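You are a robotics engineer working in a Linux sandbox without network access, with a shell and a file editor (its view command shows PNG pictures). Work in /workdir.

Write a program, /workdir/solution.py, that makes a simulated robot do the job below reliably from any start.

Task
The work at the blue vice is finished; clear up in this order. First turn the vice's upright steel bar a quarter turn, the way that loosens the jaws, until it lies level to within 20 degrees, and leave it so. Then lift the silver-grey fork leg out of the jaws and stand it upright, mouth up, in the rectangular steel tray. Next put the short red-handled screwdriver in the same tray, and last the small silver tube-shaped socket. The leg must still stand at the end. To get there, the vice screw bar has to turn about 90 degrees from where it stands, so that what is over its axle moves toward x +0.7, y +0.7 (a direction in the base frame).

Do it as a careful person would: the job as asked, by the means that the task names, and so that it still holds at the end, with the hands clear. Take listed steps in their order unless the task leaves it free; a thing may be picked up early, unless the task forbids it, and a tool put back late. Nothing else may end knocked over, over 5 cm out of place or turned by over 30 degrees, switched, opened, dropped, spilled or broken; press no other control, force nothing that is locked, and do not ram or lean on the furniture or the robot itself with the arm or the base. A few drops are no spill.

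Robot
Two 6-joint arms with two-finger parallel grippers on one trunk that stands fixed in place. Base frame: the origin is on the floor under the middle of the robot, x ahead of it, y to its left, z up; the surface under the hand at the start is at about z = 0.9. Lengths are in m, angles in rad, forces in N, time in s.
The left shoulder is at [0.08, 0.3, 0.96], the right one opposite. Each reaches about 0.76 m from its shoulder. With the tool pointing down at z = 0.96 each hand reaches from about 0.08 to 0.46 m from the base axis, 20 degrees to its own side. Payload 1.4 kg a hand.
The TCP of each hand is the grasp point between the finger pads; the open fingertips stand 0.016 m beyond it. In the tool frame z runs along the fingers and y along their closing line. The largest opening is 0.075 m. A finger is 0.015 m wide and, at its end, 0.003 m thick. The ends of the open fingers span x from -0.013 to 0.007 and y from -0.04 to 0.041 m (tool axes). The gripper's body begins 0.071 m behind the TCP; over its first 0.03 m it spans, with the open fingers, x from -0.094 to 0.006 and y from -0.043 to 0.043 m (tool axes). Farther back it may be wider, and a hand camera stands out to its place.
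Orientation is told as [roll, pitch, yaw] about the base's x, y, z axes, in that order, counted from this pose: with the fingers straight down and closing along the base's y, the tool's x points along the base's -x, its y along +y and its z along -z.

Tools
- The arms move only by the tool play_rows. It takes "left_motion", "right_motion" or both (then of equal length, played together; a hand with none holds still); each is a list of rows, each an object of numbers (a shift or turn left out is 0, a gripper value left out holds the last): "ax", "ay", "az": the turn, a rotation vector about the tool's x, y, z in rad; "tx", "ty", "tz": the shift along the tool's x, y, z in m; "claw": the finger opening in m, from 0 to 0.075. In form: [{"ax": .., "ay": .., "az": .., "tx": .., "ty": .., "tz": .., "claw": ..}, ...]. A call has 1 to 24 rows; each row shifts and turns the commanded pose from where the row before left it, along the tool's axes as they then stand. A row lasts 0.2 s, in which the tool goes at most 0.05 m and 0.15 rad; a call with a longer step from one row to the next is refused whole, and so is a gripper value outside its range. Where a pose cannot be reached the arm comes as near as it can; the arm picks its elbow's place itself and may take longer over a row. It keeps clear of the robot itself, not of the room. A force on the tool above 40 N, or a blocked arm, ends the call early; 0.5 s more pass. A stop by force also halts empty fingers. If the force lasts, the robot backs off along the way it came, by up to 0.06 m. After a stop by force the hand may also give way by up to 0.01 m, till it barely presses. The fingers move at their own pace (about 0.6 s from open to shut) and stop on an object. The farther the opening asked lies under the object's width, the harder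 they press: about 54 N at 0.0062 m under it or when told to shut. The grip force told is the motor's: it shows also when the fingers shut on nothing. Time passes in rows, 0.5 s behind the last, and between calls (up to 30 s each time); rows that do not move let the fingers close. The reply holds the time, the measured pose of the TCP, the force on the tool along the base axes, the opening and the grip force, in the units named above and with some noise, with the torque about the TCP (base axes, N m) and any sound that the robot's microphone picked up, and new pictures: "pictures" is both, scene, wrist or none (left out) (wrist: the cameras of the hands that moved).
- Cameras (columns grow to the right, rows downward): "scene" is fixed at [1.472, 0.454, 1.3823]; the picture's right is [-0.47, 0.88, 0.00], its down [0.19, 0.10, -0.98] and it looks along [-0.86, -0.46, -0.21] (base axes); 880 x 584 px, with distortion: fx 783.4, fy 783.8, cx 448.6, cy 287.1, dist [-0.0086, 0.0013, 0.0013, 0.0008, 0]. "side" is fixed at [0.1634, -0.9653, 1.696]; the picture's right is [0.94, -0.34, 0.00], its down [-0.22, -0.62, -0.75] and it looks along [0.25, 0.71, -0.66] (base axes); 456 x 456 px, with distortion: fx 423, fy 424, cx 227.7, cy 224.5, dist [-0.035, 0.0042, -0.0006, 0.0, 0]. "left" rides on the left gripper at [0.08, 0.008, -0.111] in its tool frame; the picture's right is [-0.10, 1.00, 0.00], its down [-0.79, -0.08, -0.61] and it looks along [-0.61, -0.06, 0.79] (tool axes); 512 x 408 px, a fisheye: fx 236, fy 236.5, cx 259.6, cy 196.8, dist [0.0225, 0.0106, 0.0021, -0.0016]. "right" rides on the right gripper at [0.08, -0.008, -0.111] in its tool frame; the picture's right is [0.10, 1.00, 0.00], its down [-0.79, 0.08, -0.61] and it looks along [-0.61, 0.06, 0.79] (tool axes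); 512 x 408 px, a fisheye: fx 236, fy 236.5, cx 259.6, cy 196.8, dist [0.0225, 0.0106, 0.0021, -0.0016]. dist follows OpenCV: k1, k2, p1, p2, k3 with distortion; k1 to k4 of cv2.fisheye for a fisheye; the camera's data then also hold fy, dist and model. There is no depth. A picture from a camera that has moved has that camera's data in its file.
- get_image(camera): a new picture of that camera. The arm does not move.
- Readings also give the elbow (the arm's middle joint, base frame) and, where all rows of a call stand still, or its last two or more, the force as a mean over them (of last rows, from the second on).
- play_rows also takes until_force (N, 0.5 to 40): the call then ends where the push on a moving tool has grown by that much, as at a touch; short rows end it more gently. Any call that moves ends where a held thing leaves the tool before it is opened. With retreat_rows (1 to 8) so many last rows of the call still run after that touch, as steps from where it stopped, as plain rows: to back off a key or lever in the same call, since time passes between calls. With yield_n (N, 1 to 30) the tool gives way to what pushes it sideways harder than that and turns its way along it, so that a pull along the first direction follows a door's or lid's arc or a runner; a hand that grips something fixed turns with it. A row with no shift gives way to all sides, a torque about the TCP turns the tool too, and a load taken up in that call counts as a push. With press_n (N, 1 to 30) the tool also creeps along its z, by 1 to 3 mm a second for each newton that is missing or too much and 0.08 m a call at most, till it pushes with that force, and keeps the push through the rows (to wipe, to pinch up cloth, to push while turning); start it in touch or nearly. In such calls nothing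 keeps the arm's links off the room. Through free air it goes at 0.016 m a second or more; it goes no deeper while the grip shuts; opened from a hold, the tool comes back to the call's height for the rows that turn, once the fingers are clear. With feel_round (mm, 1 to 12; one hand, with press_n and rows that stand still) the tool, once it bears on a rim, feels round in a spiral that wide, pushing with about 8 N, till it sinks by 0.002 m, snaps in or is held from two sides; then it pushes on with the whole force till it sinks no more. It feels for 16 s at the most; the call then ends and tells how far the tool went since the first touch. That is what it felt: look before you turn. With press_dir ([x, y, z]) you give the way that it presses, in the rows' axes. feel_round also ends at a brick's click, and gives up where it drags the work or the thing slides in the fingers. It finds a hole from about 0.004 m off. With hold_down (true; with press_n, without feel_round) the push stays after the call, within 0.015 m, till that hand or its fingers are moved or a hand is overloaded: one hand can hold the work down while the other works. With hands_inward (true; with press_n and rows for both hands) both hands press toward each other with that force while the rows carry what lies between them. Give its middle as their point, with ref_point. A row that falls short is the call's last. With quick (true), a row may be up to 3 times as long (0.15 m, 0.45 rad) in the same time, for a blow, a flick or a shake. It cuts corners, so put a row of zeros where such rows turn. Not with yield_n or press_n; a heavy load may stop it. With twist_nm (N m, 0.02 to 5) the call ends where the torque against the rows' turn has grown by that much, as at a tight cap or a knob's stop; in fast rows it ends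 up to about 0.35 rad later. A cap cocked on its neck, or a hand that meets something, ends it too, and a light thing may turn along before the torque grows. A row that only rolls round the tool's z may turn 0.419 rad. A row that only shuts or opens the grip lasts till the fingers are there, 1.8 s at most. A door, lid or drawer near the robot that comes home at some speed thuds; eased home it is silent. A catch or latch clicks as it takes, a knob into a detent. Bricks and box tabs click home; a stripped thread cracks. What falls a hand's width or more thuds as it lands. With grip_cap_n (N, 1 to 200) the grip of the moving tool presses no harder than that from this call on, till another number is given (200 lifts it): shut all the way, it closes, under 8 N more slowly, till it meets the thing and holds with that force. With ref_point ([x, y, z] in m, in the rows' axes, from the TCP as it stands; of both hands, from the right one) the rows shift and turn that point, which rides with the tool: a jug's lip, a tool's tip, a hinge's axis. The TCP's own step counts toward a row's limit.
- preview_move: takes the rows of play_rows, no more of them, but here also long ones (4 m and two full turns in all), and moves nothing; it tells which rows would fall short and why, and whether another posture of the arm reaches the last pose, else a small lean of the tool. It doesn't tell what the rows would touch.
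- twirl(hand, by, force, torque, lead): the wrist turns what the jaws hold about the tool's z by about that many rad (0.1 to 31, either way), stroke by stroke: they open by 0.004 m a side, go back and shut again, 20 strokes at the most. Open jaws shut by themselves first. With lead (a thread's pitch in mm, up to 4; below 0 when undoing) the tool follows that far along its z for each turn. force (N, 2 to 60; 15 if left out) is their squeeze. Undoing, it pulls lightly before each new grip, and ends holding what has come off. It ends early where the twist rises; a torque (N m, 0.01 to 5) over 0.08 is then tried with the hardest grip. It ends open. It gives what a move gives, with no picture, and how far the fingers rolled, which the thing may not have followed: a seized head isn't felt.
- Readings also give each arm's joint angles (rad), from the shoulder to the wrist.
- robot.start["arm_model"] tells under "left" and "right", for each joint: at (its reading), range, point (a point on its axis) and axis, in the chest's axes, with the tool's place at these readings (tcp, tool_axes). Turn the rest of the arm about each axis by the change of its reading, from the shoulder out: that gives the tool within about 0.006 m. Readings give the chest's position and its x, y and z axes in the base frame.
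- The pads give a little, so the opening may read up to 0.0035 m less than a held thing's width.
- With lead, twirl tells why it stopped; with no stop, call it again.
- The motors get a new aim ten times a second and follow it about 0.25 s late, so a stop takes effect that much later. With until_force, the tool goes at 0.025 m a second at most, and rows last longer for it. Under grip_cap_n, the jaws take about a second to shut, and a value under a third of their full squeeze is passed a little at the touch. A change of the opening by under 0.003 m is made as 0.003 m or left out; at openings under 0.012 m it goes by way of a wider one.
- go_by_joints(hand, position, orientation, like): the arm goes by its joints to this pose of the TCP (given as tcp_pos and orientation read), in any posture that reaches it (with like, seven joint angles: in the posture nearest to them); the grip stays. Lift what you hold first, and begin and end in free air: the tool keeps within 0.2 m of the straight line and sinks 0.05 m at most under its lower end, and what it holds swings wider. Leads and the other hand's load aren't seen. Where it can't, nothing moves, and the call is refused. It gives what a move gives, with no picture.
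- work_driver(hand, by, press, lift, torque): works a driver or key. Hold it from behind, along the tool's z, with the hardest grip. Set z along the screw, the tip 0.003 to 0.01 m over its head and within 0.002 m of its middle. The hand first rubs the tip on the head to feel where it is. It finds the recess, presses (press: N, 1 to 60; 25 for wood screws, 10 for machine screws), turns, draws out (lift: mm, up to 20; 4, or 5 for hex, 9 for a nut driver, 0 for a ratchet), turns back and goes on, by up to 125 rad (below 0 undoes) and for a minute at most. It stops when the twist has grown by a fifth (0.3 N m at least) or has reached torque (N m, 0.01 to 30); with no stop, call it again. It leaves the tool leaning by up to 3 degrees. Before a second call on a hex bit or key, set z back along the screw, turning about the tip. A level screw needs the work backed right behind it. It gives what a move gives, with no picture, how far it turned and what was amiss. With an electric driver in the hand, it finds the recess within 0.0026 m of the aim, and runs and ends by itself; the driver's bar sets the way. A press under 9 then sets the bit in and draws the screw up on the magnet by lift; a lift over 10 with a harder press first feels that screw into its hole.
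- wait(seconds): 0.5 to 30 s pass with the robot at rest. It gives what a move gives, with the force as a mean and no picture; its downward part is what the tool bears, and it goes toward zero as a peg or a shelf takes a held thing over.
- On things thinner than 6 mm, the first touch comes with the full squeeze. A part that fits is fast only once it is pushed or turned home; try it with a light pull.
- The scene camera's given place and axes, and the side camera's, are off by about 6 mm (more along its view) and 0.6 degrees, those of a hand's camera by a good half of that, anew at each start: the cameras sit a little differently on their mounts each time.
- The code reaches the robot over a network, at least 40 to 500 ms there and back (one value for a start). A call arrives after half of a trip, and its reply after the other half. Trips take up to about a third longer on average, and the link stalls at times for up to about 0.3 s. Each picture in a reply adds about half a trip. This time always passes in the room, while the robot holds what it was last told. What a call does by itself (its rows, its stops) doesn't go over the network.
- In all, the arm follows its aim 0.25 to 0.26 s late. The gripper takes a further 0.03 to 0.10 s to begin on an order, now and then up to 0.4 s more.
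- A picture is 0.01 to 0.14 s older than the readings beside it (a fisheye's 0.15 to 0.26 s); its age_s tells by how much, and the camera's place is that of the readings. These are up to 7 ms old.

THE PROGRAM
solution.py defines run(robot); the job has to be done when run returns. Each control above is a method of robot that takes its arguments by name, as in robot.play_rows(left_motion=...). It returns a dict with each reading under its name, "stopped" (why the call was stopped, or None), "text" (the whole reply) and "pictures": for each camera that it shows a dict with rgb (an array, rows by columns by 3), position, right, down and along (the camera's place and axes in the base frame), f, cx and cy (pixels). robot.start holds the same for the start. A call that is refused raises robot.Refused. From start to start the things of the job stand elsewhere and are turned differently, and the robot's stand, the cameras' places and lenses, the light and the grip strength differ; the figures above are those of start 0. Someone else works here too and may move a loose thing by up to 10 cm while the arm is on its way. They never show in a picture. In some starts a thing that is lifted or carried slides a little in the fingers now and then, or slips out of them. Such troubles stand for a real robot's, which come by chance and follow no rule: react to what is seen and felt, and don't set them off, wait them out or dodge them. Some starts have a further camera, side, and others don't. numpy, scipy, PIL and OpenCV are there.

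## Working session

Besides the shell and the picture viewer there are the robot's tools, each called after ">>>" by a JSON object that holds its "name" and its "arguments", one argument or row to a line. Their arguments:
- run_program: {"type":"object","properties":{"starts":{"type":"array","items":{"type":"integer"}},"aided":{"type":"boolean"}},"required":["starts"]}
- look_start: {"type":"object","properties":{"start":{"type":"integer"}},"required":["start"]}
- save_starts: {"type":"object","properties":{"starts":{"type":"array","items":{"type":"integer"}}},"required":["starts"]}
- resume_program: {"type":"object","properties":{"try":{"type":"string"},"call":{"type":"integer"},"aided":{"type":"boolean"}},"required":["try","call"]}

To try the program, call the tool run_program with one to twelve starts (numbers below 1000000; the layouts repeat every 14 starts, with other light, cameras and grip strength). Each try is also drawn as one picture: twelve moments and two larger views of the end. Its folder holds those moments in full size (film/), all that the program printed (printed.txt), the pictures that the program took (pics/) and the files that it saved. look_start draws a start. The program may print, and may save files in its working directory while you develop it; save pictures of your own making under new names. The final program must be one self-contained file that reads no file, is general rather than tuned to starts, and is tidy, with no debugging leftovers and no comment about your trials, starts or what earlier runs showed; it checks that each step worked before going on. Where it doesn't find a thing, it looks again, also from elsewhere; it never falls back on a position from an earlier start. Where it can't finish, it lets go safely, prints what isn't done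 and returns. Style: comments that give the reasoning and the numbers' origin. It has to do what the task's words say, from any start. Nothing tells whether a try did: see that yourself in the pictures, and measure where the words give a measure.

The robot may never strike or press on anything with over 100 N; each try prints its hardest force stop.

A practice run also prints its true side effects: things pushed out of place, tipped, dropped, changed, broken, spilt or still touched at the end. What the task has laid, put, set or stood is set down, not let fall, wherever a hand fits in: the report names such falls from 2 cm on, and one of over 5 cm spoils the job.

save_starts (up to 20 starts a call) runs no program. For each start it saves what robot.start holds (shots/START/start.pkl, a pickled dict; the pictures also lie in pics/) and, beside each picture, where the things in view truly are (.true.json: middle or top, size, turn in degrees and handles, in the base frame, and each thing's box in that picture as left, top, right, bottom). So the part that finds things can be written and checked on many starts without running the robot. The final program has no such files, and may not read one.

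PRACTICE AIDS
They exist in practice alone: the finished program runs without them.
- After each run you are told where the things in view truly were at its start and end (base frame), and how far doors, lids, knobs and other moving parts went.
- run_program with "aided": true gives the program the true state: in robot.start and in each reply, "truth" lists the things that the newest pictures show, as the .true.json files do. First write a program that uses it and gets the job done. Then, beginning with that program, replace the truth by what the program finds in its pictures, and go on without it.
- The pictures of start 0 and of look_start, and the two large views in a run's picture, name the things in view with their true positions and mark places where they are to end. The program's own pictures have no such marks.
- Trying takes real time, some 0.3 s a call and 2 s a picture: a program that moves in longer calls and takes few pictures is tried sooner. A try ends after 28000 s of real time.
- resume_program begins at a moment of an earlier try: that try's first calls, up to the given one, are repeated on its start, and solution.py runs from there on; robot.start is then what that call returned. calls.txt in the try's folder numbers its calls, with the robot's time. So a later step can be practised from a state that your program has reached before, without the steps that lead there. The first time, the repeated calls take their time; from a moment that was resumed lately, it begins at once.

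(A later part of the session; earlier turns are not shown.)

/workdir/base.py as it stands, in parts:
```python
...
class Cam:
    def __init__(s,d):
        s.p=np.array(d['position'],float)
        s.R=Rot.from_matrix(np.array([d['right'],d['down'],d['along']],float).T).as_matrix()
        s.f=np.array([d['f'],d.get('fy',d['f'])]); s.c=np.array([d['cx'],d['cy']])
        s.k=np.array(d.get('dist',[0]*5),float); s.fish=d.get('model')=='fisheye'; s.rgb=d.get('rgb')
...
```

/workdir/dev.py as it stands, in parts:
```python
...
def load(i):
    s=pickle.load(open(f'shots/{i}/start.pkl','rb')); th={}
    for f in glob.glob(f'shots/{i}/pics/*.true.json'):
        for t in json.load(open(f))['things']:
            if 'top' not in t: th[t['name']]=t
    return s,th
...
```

View /workdir/tmp/a.png

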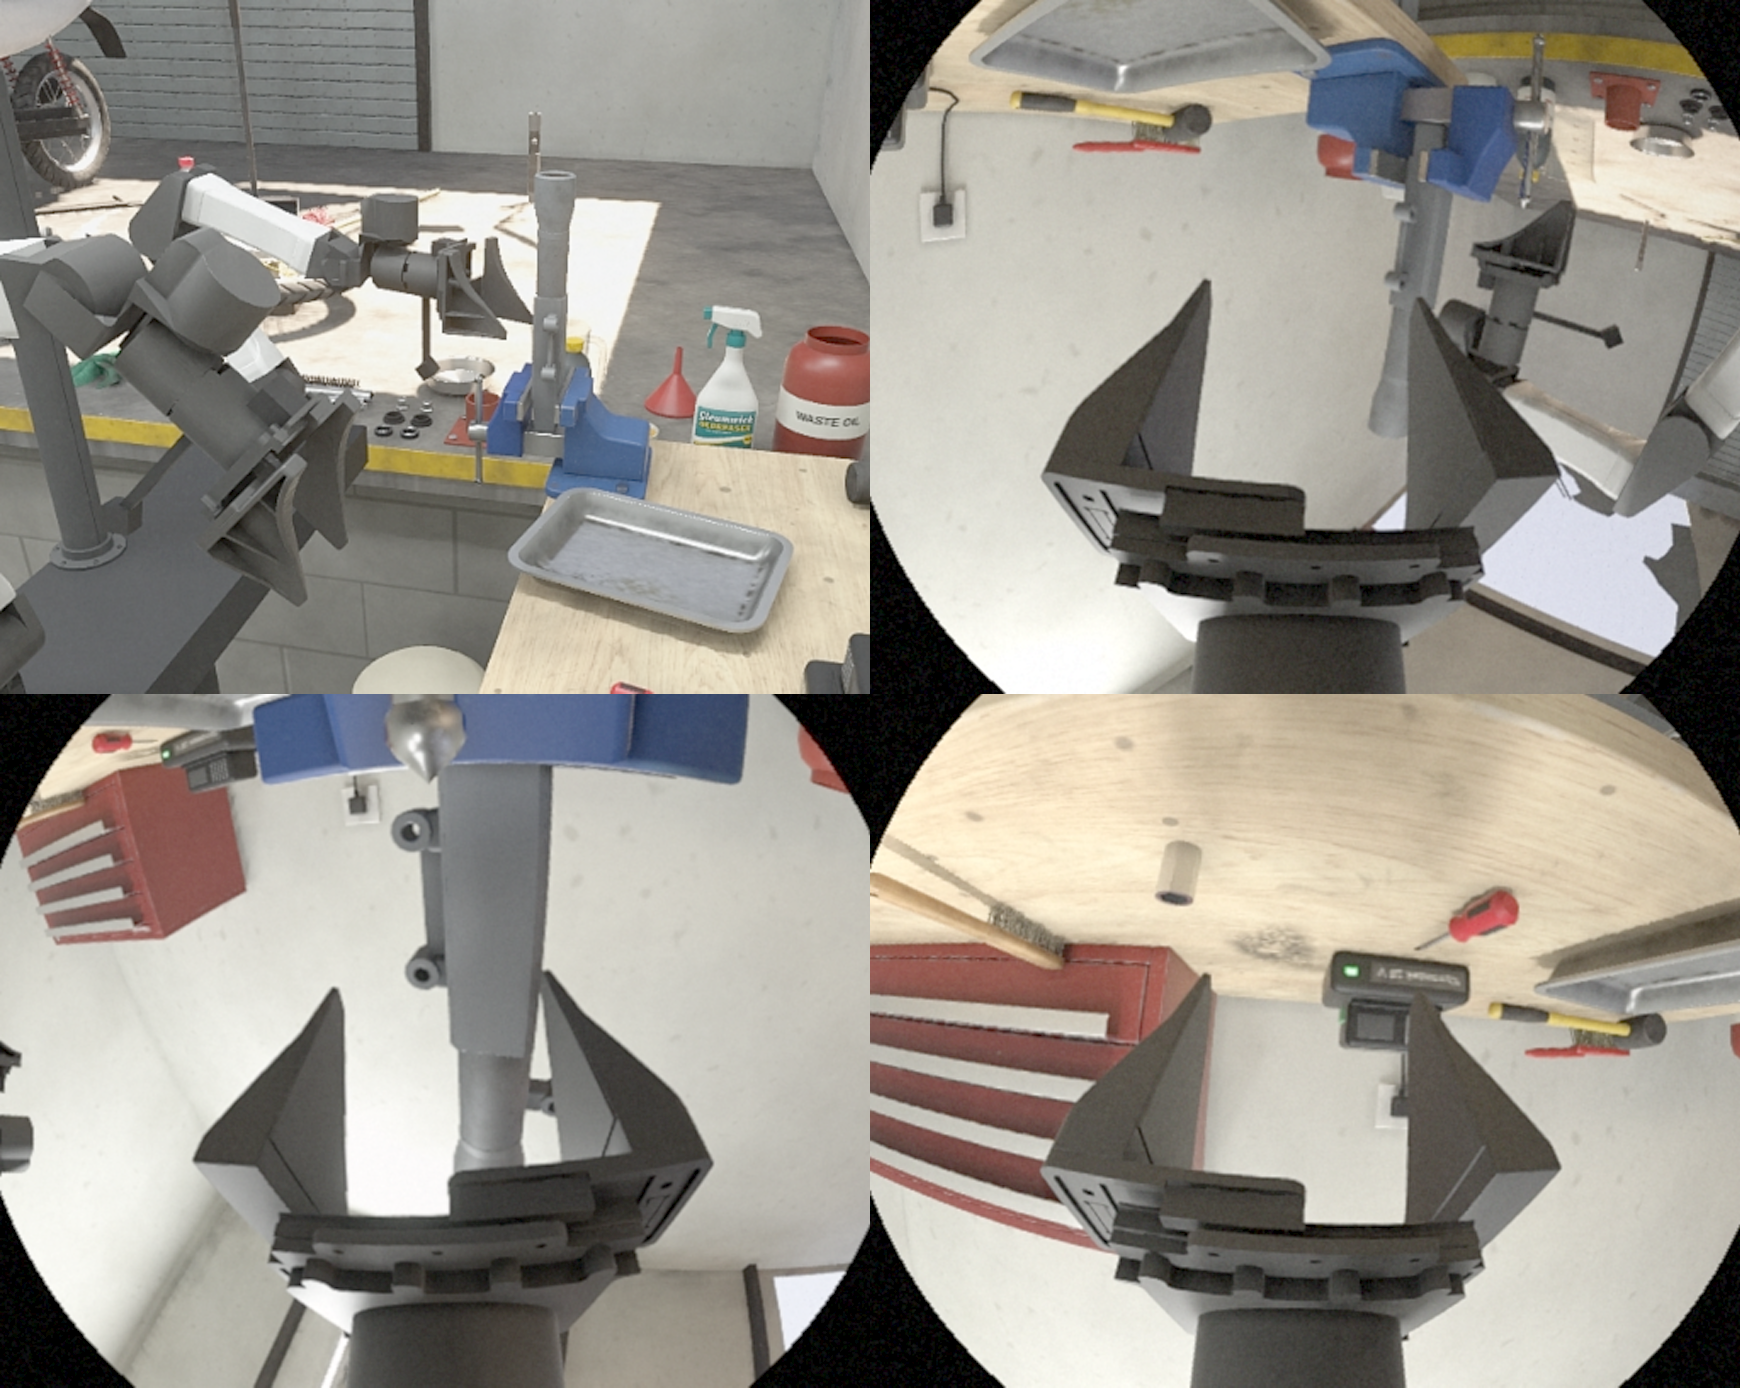

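```bash
mkdir -p /workdir/src && cd /workdir && cat > src/a_geometry.py <<'E'
"""Clear up at the vice: loosen it, stand the fork leg in the tray, put in screwdriver and socket.

The hands truly lie up to 6 degrees and 2 cm from where they are read, so nothing is aimed by the
readings alone.  Simple solid models of the things are fitted to the edges in the pictures, and one
Kalman filter turns these fits into the places of the things and the errors of arms and cameras.
Every step looks again just before it touches anything, and looks afterwards whether it worked.

Units are m, rad and N; only the solid models are written in mm.
"""
import itertools

import cv2
import numpy as np
from scipy.spatial import ConvexHull
from scipy.spatial.transform import Rotation

BENCH = 0.9  # height of the work surface, from the robot's data
DEG = np.pi / 180
UP = np.array([0.0, 0.0, 1.0])
TOOL_DOWN = np.diag([-1.0, 1.0, -1.0])  # the tool's axes at roll = pitch = yaw = 0


class GiveUp(Exception):
    """The job can't be finished; the text tells why."""


# ------------------------------------------------------------------------------------- geometry

def turn(vector):
    """Rotation matrix of a rotation vector."""
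    return cv2.Rodrigues(np.asarray(vector, float))[0]


def turn_vector(matrix):
    return Rotation.from_matrix(matrix).as_rotvec()


def norm(v):
    return np.linalg.norm(v, axis=-1)


def unit(v):
    return v / norm(v)[..., None]


def bearing(v):
    """Direction of a vector about the vertical."""
    return np.arctan2(v[1], v[0])


def wrap(angle, period=2 * np.pi):
    return (angle + period / 2) % period - period / 2


def tool_axes(heading, tilt, roll=0.0):
    """The fingers swung from straight down by tilt toward heading, then rolled about themselves."""
    return turn([0, 0, heading]) @ turn([0, -tilt, 0]) @ TOOL_DOWN @ turn([0, 0, roll])


class Pose:
    """A place p with axes R (in columns)."""

    def __init__(self, p=(0, 0, 0), R=np.eye(3)):
        self.p, self.R = np.array(p, float), R

    def __matmul__(self, other):
        return Pose(self.outer(other.p), self.R @ other.R)

    def inverse(self):
        return Pose(-self.p @ self.R, self.R.T)

    def outer(self, points):
        return np.asarray(points, float) @ self.R.T + self.p

    def inner(self, points):
        return (np.asarray(points, float) - self.p) @ self.R

    def shifted(self, shift):
        return Pose(self.p + shift, self.R)

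    def nudged(self, twist):
        """Shifted by twist[:3] and turned about its own origin by twist[3:], in outer axes."""
        return Pose(self.p + twist[:3], turn(twist[3:]) @ self.R)

    def twist_to(self, other):
        return np.r_[other.p - self.p, turn_vector(other.R @ self.R.T)]

    @property
    def yaw(self):
        return bearing(self.R[:, 0])

    @property
    def lean(self):
        return np.arccos(min(self.R[2, 2], 1.0))


def lever(offset):
    """Matrix that carries a twist over to a point at this offset."""
    carried = np.eye(6)
    carried[:3, 3:] = np.cross(offset, np.eye(3))
    return carried


# --------------------------------------------------------------------------------- solid models

class Shape:
    """A solid made of convex parts, each a colour name with its corner points in mm."""

    def __init__(self, parts):
        self.colours = np.array([colour for colour, _ in parts] + ["none"])
        self.corners = np.concatenate([points for _, points in parts]) / 1000
        self.size = norm(np.ptp(self.corners, axis=0))
        self.planes, edges = [], []
        for part, (_, points) in enumerate(parts):
            hull = ConvexHull(points / 1000)
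            faces = hull.equations
            self.planes.append(np.unique(faces.round(6), axis=0))
            for face, neighbours in enumerate(hull.neighbors):
                for corner, other in enumerate(neighbours):
                    if other > face and faces[face, :3] @ faces[other, :3] < 0.9999:
                        ends = hull.points[np.delete(hull.simplices[face], corner)]
                        edges.append(np.r_[part, ends.ravel(), faces[face], faces[other]])
        self.edges = np.array(edges)

    def distance(self, points):
        """A lower bound of each point's distance from the solid."""
        return np.min([(points @ e[:, :3].T + e[:, 3]).max(-1) for e in self.planes], axis=0)

    def cast(self, eye, rays):
        """For each part and ray, the multiple of the ray at which it enters the part."""
        depth = np.empty((len(self.planes), len(rays)))
        for part, e in enumerate(self.planes):
            slope = rays @ e[:, :3].T + 1e-12
            at = -(e[:, :3] @ eye + e[:, 3]) / slope
            enter = np.where(slope < 0, at, -np.inf).max(1)
            leave = np.where(slope > 0, at, np.inf).min(1)
            depth[part] = np.where((enter < leave) & (enter > 0), enter, np.inf)
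        return depth

    def outline(self, eye, spacing):
        """Points on the visible outlines, spacing rad apart: place, normal, colour in and out."""
        edges = self.edges
        edges = edges[(edges[:, 7:11] @ np.r_[eye, 1]) * (edges[:, 11:] @ np.r_[eye, 1]) < 0]
        lengths = norm(unit(edges[:, 1:4] - eye) - unit(edges[:, 4:7] - eye)) / spacing
        marks = np.r_[0, np.cumsum(lengths)]
        steps = np.arange(0.5, marks[-1])
        index = np.searchsorted(marks, steps) - 1
        edges, share = edges[index], (steps - marks[index]) / lengths[index]
        part, along = edges[:, 0].astype(int), edges[:, 4:7] - edges[:, 1:4]
        points = edges[:, 1:4] + along * share[:, None]
        normals = unit(np.cross(along, points - eye))
        normals *= np.sign((normals * (edges[:, 7:10] + edges[:, 11:14])).sum(1))[:, None]
        # An edge shows if a ray just inside it meets its own part first and one just outside it
        # meets another colour, no nearer (4 mm allow for parts that touch).
        reach = norm(points - eye)
        aside = normals * reach[:, None] * spacing / 6
        within, without = (self.cast(eye, points - eye + s * aside) for s in (-1, 1))
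        behind = self.colours[np.where(np.isfinite(without.min(0)), without.argmin(0), -1)]
        shows = (np.isfinite(within.min(0)) & (within.argmin(0) == part)
                 & (behind != self.colours[part]) & (without.min(0) > 1 - 0.004 / reach))
        return points[shows], normals[shows], self.colours[part][shows], behind[shows]


def box(xs, ys, zs):
    return np.array(list(itertools.product(xs, ys, zs)), float)


def prism(profile, half_width):
    """An (x, z) profile drawn out along y."""
    return np.array([[x, y, z] for x, z in profile for y in (-half_width, half_width)], float)


def slab(outline, bottom, top):
    return np.array([[x, y, z] for x, y in outline for z in (bottom, top)], float)


def lathe(profile, sides=20):
    """A (z, radius) profile spun about z."""
    angles = np.arange(sides) * 2 * np.pi / sides
    return np.array([[r * np.cos(a), r * np.sin(a), z] for z, r in profile for a in angles])


def lathe_x(profile, sides=14):
    return lathe(profile, sides)[:, [2, 0, 1]]


def rounded(half_x, half_y, radius, steps=7):
    """Outline of a rectangle with round corners."""
    quarter = np.linspace(0, np.pi / 2, steps)
    return np.array([[sx * (half_x - radius + radius * np.cos(a)),
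                      sy * (half_y - radius + radius * np.sin(a))]
                     for sx in (-1, 1) for sy in (-1, 1) for a in quarter])


# All sizes are those of the things themselves, measured in calibrated pictures.
# Vice: the origin is on the bench under the clamped leg, x runs from the bar into the bench.
VICE = Shape([
    ("blue", slab(rounded(63.5, 83.8, 18.6, 4) + [76.8, 0], 0, 13)),
    ("blue", box((30, 134), (-38.5, 38.5), (13, 69))),
    ("blue", prism([(30, 69), (74.4, 69), (54.6, 124.3), (30, 124.3)], 38.5)),
    ("blue", prism([(-27, 30.5), (-74, 30.5), (-74, 65), (-62, 95), (-51, 124.3), (-27, 124.3)], 35.4)),
    ("blue", box((26.6, 44), (-70.6, 70.6), (99, 124.3))),
    ("blue", box((-44, -26.6), (-70.6, 70.6), (99, 124.3))),
    ("steel", box((19, 26.6), (-70.6, 70.6), (99, 124.3))),
    ("steel", box((-26.6, -19), (-70.6, 70.6), (99, 124.3))),
    ("steel", box((-27, 30), (-21, 21), (28, 62))),
    ("bright", lathe_x([(-104, 14), (-74, 14)]) + [0, 0, 46])])
JAW_TOP = 0.1243
SLIDE_TOP = 0.062  # the clamped leg stands on the vice's slide
AXLE = np.array([-0.093, 0.0, 0.046])  # middle of the bar, in the vice's frame

BAR = Shape([("steel", lathe([(s * 14, 4.7), (s * 73, 4.7)], 12)) for s in (-1, 1)]
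            + [("steel", lathe([(s * 71, 4.7), (s * 75, 6.2), (s * 83, 1)], 12)) for s in (-1, 1)])

# Leg: the origin is the grip point, on the round tube between the upper lug and the flare.
GRIP_HEIGHT = 0.250
LEG = Shape([("steel", part - [0, 0, 1000 * GRIP_HEIGHT]) for part in (
    slab(rounded(19.4, 19.4, 4.2, 2), 0, 181),
    lathe([(181, 19), (264, 19)], 24),
    lathe([(264, 19), (291, 24.5), (324, 24.5)], 24),
    lathe_x([(-7, 7.7), (7, 7.7)]) + [0, 31.2, 227.4],
    lathe_x([(-7, 5.8), (7, 5.8)]) + [0, -38, 92.5],
    lathe_x([(-7, 5.8), (7, 5.8)]) + [0, -38, 156.7],
    box((-4, 4), (0, 31), (221.4, 233.4)),
    box((-4, 4), (-33.6, 0), (92.5, 156.7)))])

# Tray: only the rim's outer edge is modelled; the origin is on the bench, x is the short way.
TRAY = Shape([("grey", slab(rounded(102.5, 140.5, 35.2), 30.9, 33))])
TRAY_FLOOR = np.array([0.0765, 0.1145])  # half sizes of the flat floor
FLOOR_HEIGHT, RIM_HEIGHT = 0.004, 0.033

# Screwdriver: the origin is in the middle of the handle, x runs to the tip.
DRIVER = Shape([("red", lathe_x([(-28, 6), (-25, 10.5), (-19, 12), (0, 12), (14, 9)])),
                ("red", lathe_x([(14, 9), (22, 10.5), (28, 8)])),
                ("steel", lathe_x([(28, 2.5), (82, 2.5)], 8))])

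# Socket: the origin is in its middle.  Its side mirrors the bench; the rim and hole show best.
SOCKET = Shape([("steel", lathe([(-16, 11.5), (15, 11.5)])),
                ("grey", lathe([(15, 11.5), (16, 11.5)])),
                ("dark", lathe([(16, 8.5), (16.2, 8.5)]))])

# The outer 35 mm of the wide open fingers, in the tool's frame.
FINGERS = Shape([("dark", np.array([[x, s * y, z] for xs, ys, z in (((-7, 7), (37.5, 40.5), 16),
                                                                    ((-18, 7), (37.5, 47.5), -19))
                                    for x in xs for y in ys])) for s in (-1, 1)])
E
cat > src/b_vision.py <<'E'


# --------------------------------------------------------------------------------------- vision

def sample(image, pixels):
    """The image's values at sub-pixel places (cv2.remap wants them as a narrow 2-D block)."""
    flat = np.asarray(pixels, np.float32).reshape(-1, 2)
    block = np.resize(flat, (len(flat) // 256 + 1, 256, 2))
    values = cv2.remap(image, block[..., 0], block[..., 1], cv2.INTER_LINEAR,
                       borderMode=cv2.BORDER_REPLICATE)
    return values.reshape((-1,) + image.shape[2:])[:len(flat)].reshape(pixels.shape[:-1] + image.shape[2:])


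CUES = ("blue", "grey", "red", "dark")


class Picture:
    """One camera picture with its lens and its colour cues."""

    def __init__(self, camera, data):
        self.camera = camera
        axes = np.array([data["right"], data["down"], data["along"]], float).T
        self.told_pose = Pose(data["position"], Rotation.from_matrix(axes).as_matrix())
        self.focal = np.array([data["f"], data.get("fy", data["f"])])
        self.centre = np.array([data["cx"], data["cy"]])
        self.dist = np.array(data.get("dist", np.zeros(5)), float)
        self.fisheye = data.get("model") == "fisheye"
        self.rgb = cv2.GaussianBlur(np.asarray(data["rgb"], np.float32), (0, 0), 0.5)
        # Ratios of colours don't depend on the light; the 12 keeps grain in the dark harmless.
        # log(blue / red) is about -0.35 on the bench's wood, 0 on steel and over 0.6 on the vice.
        red, green, blue = np.log(cv2.GaussianBlur(self.rgb, (0, 0), 0.6) + 12).transpose(2, 0, 1)
        self.cues = np.dstack([np.clip((blue - red - 0.3) / 0.35, 0, 1),
                               np.clip((blue - red + 0.45) / 0.35, 0, 1.5),
                               np.clip((red - green - 0.35) / 0.4, 0, 1),
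                               -(red + green + blue) / 3])

    def project(self, points):
        """Pixels of points given in the camera's frame."""
        k = self.dist
        if self.fisheye:
            radius = norm(points[..., :2]) + 1e-12
            angle = np.arctan2(radius, points[..., 2])
            bent = angle * np.polyval(np.r_[k[3::-1], 1], angle ** 2)
            return points[..., :2] * (bent / radius)[..., None] * self.focal + self.centre
        x, y = np.moveaxis(np.clip(points[..., :2] / np.maximum(points[..., 2:], 1e-6), -1.2, 1.2), -1, 0)
        r2 = x * x + y * y
        gain = 1 + r2 * (k[0] + r2 * (k[1] + r2 * k[4]))
        return np.stack([x * gain + 2 * k[2] * x * y + k[3] * (r2 + 2 * x * x),
                         y * gain + 2 * k[3] * x * y + k[2] * (r2 + 2 * y * y)], -1) * self.focal + self.centre

    def ray(self, pixel):
        """Direction of a pixel in the camera's frame: the projection, undone by iteration."""
        ideal = (np.asarray(pixel, float) - self.centre) / self.focal
        for _ in range(6):
            r = norm(ideal)
            ray = np.r_[ideal * np.sinc(r / np.pi), np.cos(r)] if self.fisheye else np.r_[ideal, 1]
            ideal = ideal + (pixel - self.project(ray)) / self.focal
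        return unit(ray)

    def contains(self, pixels):
        inside = ((pixels > 4) & (pixels < np.array(self.rgb.shape[1::-1]) - 5)).all(-1)
        if self.fisheye:  # its image circle ends 65 degrees off the axis
            inside &= norm((pixels - self.centre) / self.focal) < 1.135
        return inside

    def blobs(self, cue):
        """Middle pixel and area of each patch of that colour, the largest first."""
        mask = (self.cues[..., CUES.index(cue)] > 0.5).astype(np.uint8)
        mask = cv2.morphologyEx(mask, cv2.MORPH_CLOSE, np.ones((5, 5), np.uint8))
        _, _, stats, middles = cv2.connectedComponentsWithStats(mask)
        return sorted(zip(middles[1:], stats[1:, cv2.CC_STAT_AREA]), key=lambda blob: -blob[1])


class EdgeFit:
    """The twist that lays a shape's outline on the edges of a picture.

    prior is the twist's covariance and hidden tells which points of the room the camera can't see.
    share is the part of the visible outline that found its edge, count the number of those points.
    """

    def __init__(self, picture, camera, shape, pose, prior, hidden):
        self.picture, self.camera, self.shape, self.pose = picture, camera, shape, pose
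        self.prior, self.hidden = prior, hidden
        self.twist, self.covariance = np.zeros(6), prior
        self.share, self.count, self.visible = 0.0, 0, 0
        # About a hundred points round the thing, but none closer than the blur of the lens.
        span = shape.size / norm(pose.outer(shape.corners.mean(0)) - camera.p) * picture.focal[0]
        self.spacing = np.clip(span / 50, 1.5, 5.0)
        self.widest = np.clip(span / 12, 1.5, 6.0)
        if self.trace(2 * self.spacing):
            self.search()
            for radius in (min(self.widest + 1, 4), min(self.widest + 1, 3), 2.5, 2):
                self.share, self.count = 0.0, 0
                if self.trace(self.spacing):
                    self.refine(radius)

    def pixels(self, twist, points):
        return self.picture.project((self.camera.inverse() @ self.pose.nudged(twist)).outer(points))

    def trace(self, spacing):
        """Work out the visible outline at the present twist; False if there is next to none."""
        pose = self.pose.nudged(self.twist)
        eye = pose.inner(self.camera.p)
        points, normals, inside, outside = self.shape.outline(eye, spacing / self.picture.focal[0])
        keep = self.picture.contains(self.pixels(self.twist, points)) & ~self.hidden(pose.outer(points))
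        self.visible = keep.sum()
        if self.visible < 8:
            return False
        self.points, normals, inside, outside = points[keep], normals[keep], inside[keep], outside[keep]
        self.at = self.pixels(self.twist, self.points)
        self.across = unit(self.pixels(self.twist, self.points + 1e-4 * normals) - self.at)
        # The cue that should fall off across each edge; all zero where only a contrast is expected.
        self.expect = (inside[:, None] == CUES) * 1.0
        self.expect[outside == "blue"] = [-1, 0, 0, 0]
        return True

    def evidence(self, step):
        """How well the step of the cues from inside to outside agrees with the expected one."""
        return np.where(self.expect.any(1), np.clip((step * self.expect).sum(-1), -1, 1),
                        np.minimum(np.abs(step).sum(-1), 0.5))

    def search(self):
        """Try random twists from the prior, then ever closer to the best ones on ever finer edges."""
        rng = np.random.default_rng(0)
        root = np.linalg.cholesky(self.prior)
        best, spread = np.zeros((1, 6)), 1.0
        for scale, tries in zip(np.geomspace(self.widest, 1.2, 5), (1200, 500, 400, 300, 300)):
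            draws = best[rng.integers(len(best), size=tries)] + spread * rng.normal(size=(tries, 6))
            draws[:len(best)] = best
            twists = draws @ root.T
            turned = self.points @ (Rotation.from_rotvec(twists[:, 3:]).as_matrix() @ self.pose.R).transpose(0, 2, 1)
            at = self.picture.project(self.camera.inner(turned + self.pose.p + twists[:, None, :3]))
            cues = cv2.GaussianBlur(self.picture.cues, (0, 0), 0.6 * scale)
            step = sample(cues, at - scale * self.across) - sample(cues, at + scale * self.across)
            score = (self.evidence(step) * self.picture.contains(at)).sum(1) - 0.2 * (draws ** 2).sum(1)
            best, spread = draws[np.argsort(-score)[:12]], spread * 0.45
        self.twist = root @ best[0]

    def find_edges(self, radius):
        """The best edge within radius px across each outline point, and how clear it is (0 to 1)."""
        offsets = np.arange(-radius - 2, radius + 2.01, 0.5)
        line = self.at[:, None] + offsets[:, None] * self.across[:, None]
        along = self.across[:, None, ::-1] * [-1.2, 1.2]
        rgb, cues = (np.mean([sample(image, line + k * along) for k in (-1, 0, 1)], axis=0)
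                     for image in (self.picture.rgb, self.picture.cues))
        contrast = 2 * norm(rgb[:, 6:-2] - rgb[:, 2:-6]) / (rgb[:, 6:-2] + rgb[:, 2:-6] + 60).mean(2)
        agrees = self.evidence((cues[:, :-8] - cues[:, 8:]).swapaxes(0, 1)).T
        agrees = np.where(self.expect.any(1)[:, None], np.clip(agrees / 0.35, 0, 1.3), 0.8)
        offsets = offsets[5:-5]
        before, here, after = contrast[:, :-2], contrast[:, 1:-1], contrast[:, 2:]
        clear = ((here >= before) & (here > after)) * np.minimum(here / 0.25, 1) * agrees[:, 1:-1]
        pick = np.arange(len(clear)), (clear * np.exp(-(offsets / radius) ** 2)).argmax(1)
        peak = 0.25 * (before - after)[pick] / np.minimum((before - 2 * here + after)[pick], -1e-6)
        found = self.at + (offsets[pick[1]] + np.clip(peak, -0.5, 0.5))[:, None] * self.across
        return found, np.minimum(clear[pick], 1) * (clear[pick] > 0.3)

    def refine(self, radius):
        """Least squares on the distances to the found edges, with outliers weighted down."""
        found, clear = self.find_edges(radius)

        def misses(twist):
            return ((self.pixels(twist, self.points) - found) * self.across).sum(1)

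        stiffness = np.linalg.inv(self.prior)
        for _ in range(4):
            miss = misses(self.twist)
            slopes = np.array([misses(self.twist + 1e-5 * e) - miss for e in np.eye(6)]) / 1e-5
            # An edge is good to 0.5 px, but neighbours err alike, so each counts as 1.5 px.
            weights = clear / (1 + (miss / (0.3 * radius)) ** 2) / 1.5 ** 2
            self.covariance = np.linalg.inv((slopes * weights) @ slopes.T + stiffness)
            self.twist = self.twist - self.covariance @ (slopes @ (weights * miss) + stiffness @ self.twist)
        self.agreeing = (clear > 0) & (np.abs(misses(self.twist)) < 1)
        self.count = self.agreeing.sum()
        self.share = self.count / self.visible
E
cat > src/c_arm.py <<'E'


# ----------------------------------------------------------------------------------- kinematics

JOINTS = [0, 1, 3, 4, 5, 6]  # the third of the seven told joints is fixed


class Chain:
    """One arm's kinematics, from robot.start["arm_model"]."""

    def __init__(self, start, side):
        model = start["arm_model"][side]
        chest = Pose(start["chest position"], Rotation.from_matrix(np.transpose(start["chest axes"])).as_matrix())
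        self.zero = np.array(model["at"])[JOINTS]
        self.low, self.high = np.array(model["range"])[JOINTS].T
        self.points = chest.outer(np.array(model["point"])[JOINTS])
        self.axes = unit(np.array(model["axis"])[JOINTS] @ chest.R.T)
        self.tool = chest @ Pose(model["tcp"], Rotation.from_matrix(np.transpose(model["tool_axes"])).as_matrix())

    def forward(self, q):
        """The tool's pose, a point on each joint's axis, and the tool's twist per joint angle."""
        p, R = np.zeros(3), np.eye(3)
        points, axes = np.empty((6, 3)), np.empty((6, 3))
        for i in range(6):
            points[i], axes[i] = p + R @ self.points[i], R @ self.axes[i]
            R = R @ turn(self.axes[i] * (q[i] - self.zero[i]))
            p = points[i] - R @ self.points[i]
        tool = Pose(p, R) @ self.tool
        return tool, points, np.c_[np.cross(axes, tool.p - points), axes].T

    def solve(self, pose, q, margin=0.04):
        """Joint angles near q that give this pose, margin rad inside their ranges, or None."""
        scale = np.array([1, 1, 1, 0.2, 0.2, 0.2])  # a rad weighs as much as the hand is long
        for _ in range(40):
            tool, _, slopes = self.forward(q)
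            miss, slopes = tool.twist_to(pose) * scale, slopes * scale[:, None]
            if norm(miss) < 2e-4:
                return q
            step = np.linalg.solve(slopes.T @ slopes + 1e-4 * np.eye(6), slopes.T @ miss)
            q = np.clip(q + step * min(1, 0.4 / np.abs(step).max()), self.low + margin, self.high - margin)
        return None

    def balls(self, q, opening):
        """Centres and radii of balls that cover fingers, palm, wrist, camera and both links."""
        tool, points, _ = self.forward(q)
        hand = [(x, s * (opening / 2 + y), z, r) for s in (-1, 1) for x, y, z, r in FINGER_BALLS] + HAND_BALLS
        hand = np.array(hand)
        links = np.r_[np.linspace(points[1], points[2], 6), np.linspace(points[2], points[3], 7)]
        return np.r_[tool.outer(hand[:, :3]), links], np.r_[hand[:, 3], np.full(len(links), 0.045)]


# (x, y, z, radius) in the tool's frame, from the gripper's data; a finger's y counts from its pad.
FINGER_BALLS = [(-0.001, 0.002, 0.009, 0.009), (-0.003, 0.003, -0.004, 0.011), (-0.007, 0.005, -0.020, 0.015),
                (-0.012, 0.012, -0.043, 0.022), (-0.040, 0.012, -0.048, 0.022), (-0.070, 0.012, -0.055, 0.020)]
HAND_BALLS = ([(x, y, -0.080, 0.025) for x in (-0.016, -0.072) for y in (-0.028, 0, 0.028)]
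              + [(-0.044, 0, -0.120, 0.034), (-0.044, 0, -0.166, 0.040), (-0.100, 0, -0.166, 0.040),
                 (-0.044, 0, -0.205, 0.042), (0.030, 0, -0.122, 0.010), (0.058, 0, -0.122, 0.010),
                 (0.090, 0, -0.122, 0.020)])


# --------------------------------------------------------------------------------------- belief

def spread(shift, angle):
    """Standard deviations of a twist; each of the two may be one number or three."""
    return np.r_[np.broadcast_to(shift, 3), np.broadcast_to(angle, 3)]


class Belief:
    """One Kalman filter over the errors of all frames: hands, cameras and things.

    A frame rides on a parent (or on the room) at a nominal pose, which its six errors correct.
    A hand's nominal pose comes from its joint readings, corrected by the joints' offsets.
    """

    # Wrist joints are read some 2 degrees off, the big ones under 1, and the arm's foot 7 mm.
    ARM_ERRORS = np.r_[np.array([0.8, 0.8, 0.8, 2.2, 2.2, 2.2]) * DEG, [0.008] * 3]
    # What is left over changes with the posture.
    POSTURE_ERROR = spread(0.0025, 0.35 * DEG)
    # A fit's own bias: the solid models are simpler than the things.
    FIT_ERROR = spread(0.0006, 0.12 * DEG)

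    def __init__(self):
        self.x, self.P = np.zeros(0), np.zeros((0, 0))
        self.slots, self.frames, self.arms = {}, {}, {}

    def __getitem__(self, name):
        return self.x[self.slots[name]]

    def forget(self, name, sigma):
        """Start these errors afresh at zero, unrelated to all others."""
        if name not in self.slots:
            self.slots[name] = slice(len(self.x), len(self.x) + len(sigma))
            self.x, self.P = np.pad(self.x, (0, len(sigma))), np.pad(self.P, (0, len(sigma)))
        self.fade(name, 0.0, sigma)

    def fade(self, name, kept, sigma):
        """Keep only a part of these errors; the rest is drawn anew."""
        slot = self.slots[name]
        self.x[slot] *= kept
        self.P[slot] *= kept
        self.P[:, slot] *= kept
        self.loosen(name, sigma * np.sqrt(1 - kept ** 2))

    def loosen(self, name, sigma):
        self.P[self.slots[name], self.slots[name]] += np.diag(np.square(sigma))

    def add_arm(self, arm):
        self.arms[arm.side] = arm
        self.forget(arm.side + " arm", self.ARM_ERRORS)
        self.forget(arm.side, self.POSTURE_ERROR)

    def place(self, name, pose, sigma, parent=None):
        self.frames[name] = parent, pose
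        self.forget(name, sigma)

    def pose(self, name):
        if name in self.arms:
            return self.arms[name].true_pose(self.arms[name].q)
        parent, nominal = self.frames[name]
        return self.pose(parent) @ nominal.nudged(self[name]) if parent else nominal.nudged(self[name])

    def slopes(self, name, point):
        """The twist of a frame about a point, per unit of each error."""
        slopes = np.zeros((6, len(self.x)))
        slopes[:, self.slots[name]] = np.eye(6)
        parent = None if name in self.arms else self.frames[name][0]
        if name in self.arms:
            arm = self.arms[name]
            slopes[:, self.slots[name + " arm"]] = np.c_[arm.chain.forward(arm.q)[2], np.eye(6, 3)]
        elif parent:
            slopes = np.kron(np.eye(2), self.pose(parent).R) @ slopes
        slopes = lever(point - self.pose(name).p) @ slopes
        return slopes + self.slopes(parent, point) if parent else slopes

    def relative(self, name, camera):
        """Slopes and covariance of the twist of a frame as a camera sees it."""
        point = self.pose(name).p
        slopes = self.slopes(name, point) - self.slopes(camera, point)
        return slopes, slopes @ self.P @ slopes.T + np.diag(self.FIT_ERROR ** 2)

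    def update(self, name, camera, fit):
        """Share a fit's twist out among all the errors that could have caused it."""
        slopes, prior = self.relative(name, camera)
        gain = self.P @ slopes.T @ np.linalg.inv(prior)
        self.x += gain @ fit.twist
        self.P -= gain @ (prior - fit.covariance) @ gain.T
E
python - <<'E'
import pickle
s=pickle.load(open('/workdir/shots/1/start.pkl','rb'));print([k for k in s]);print(s['pictures']['left'].keys())
E
```

```text
['stopped', 'text', 'time', 'left_tcp_pos', 'left_orientation', 'left_force', 'left_moment', 'left_grip_width', 'left_finger_force', 'left_joint angles', 'left_elbow', 'right_tcp_pos', 'right_orientation', 'right_force', 'right_moment', 'right_grip_width', 'right_finger_force', 'right_joint angles', 'right_elbow', 'chest position', 'chest axes', 'pictures', 'arm_model']
dict_keys(['position', 'right', 'down', 'along', 'f', 'cx', 'cy', 'fy', 'dist', 'model', 'age_s', 'rgb'])
```

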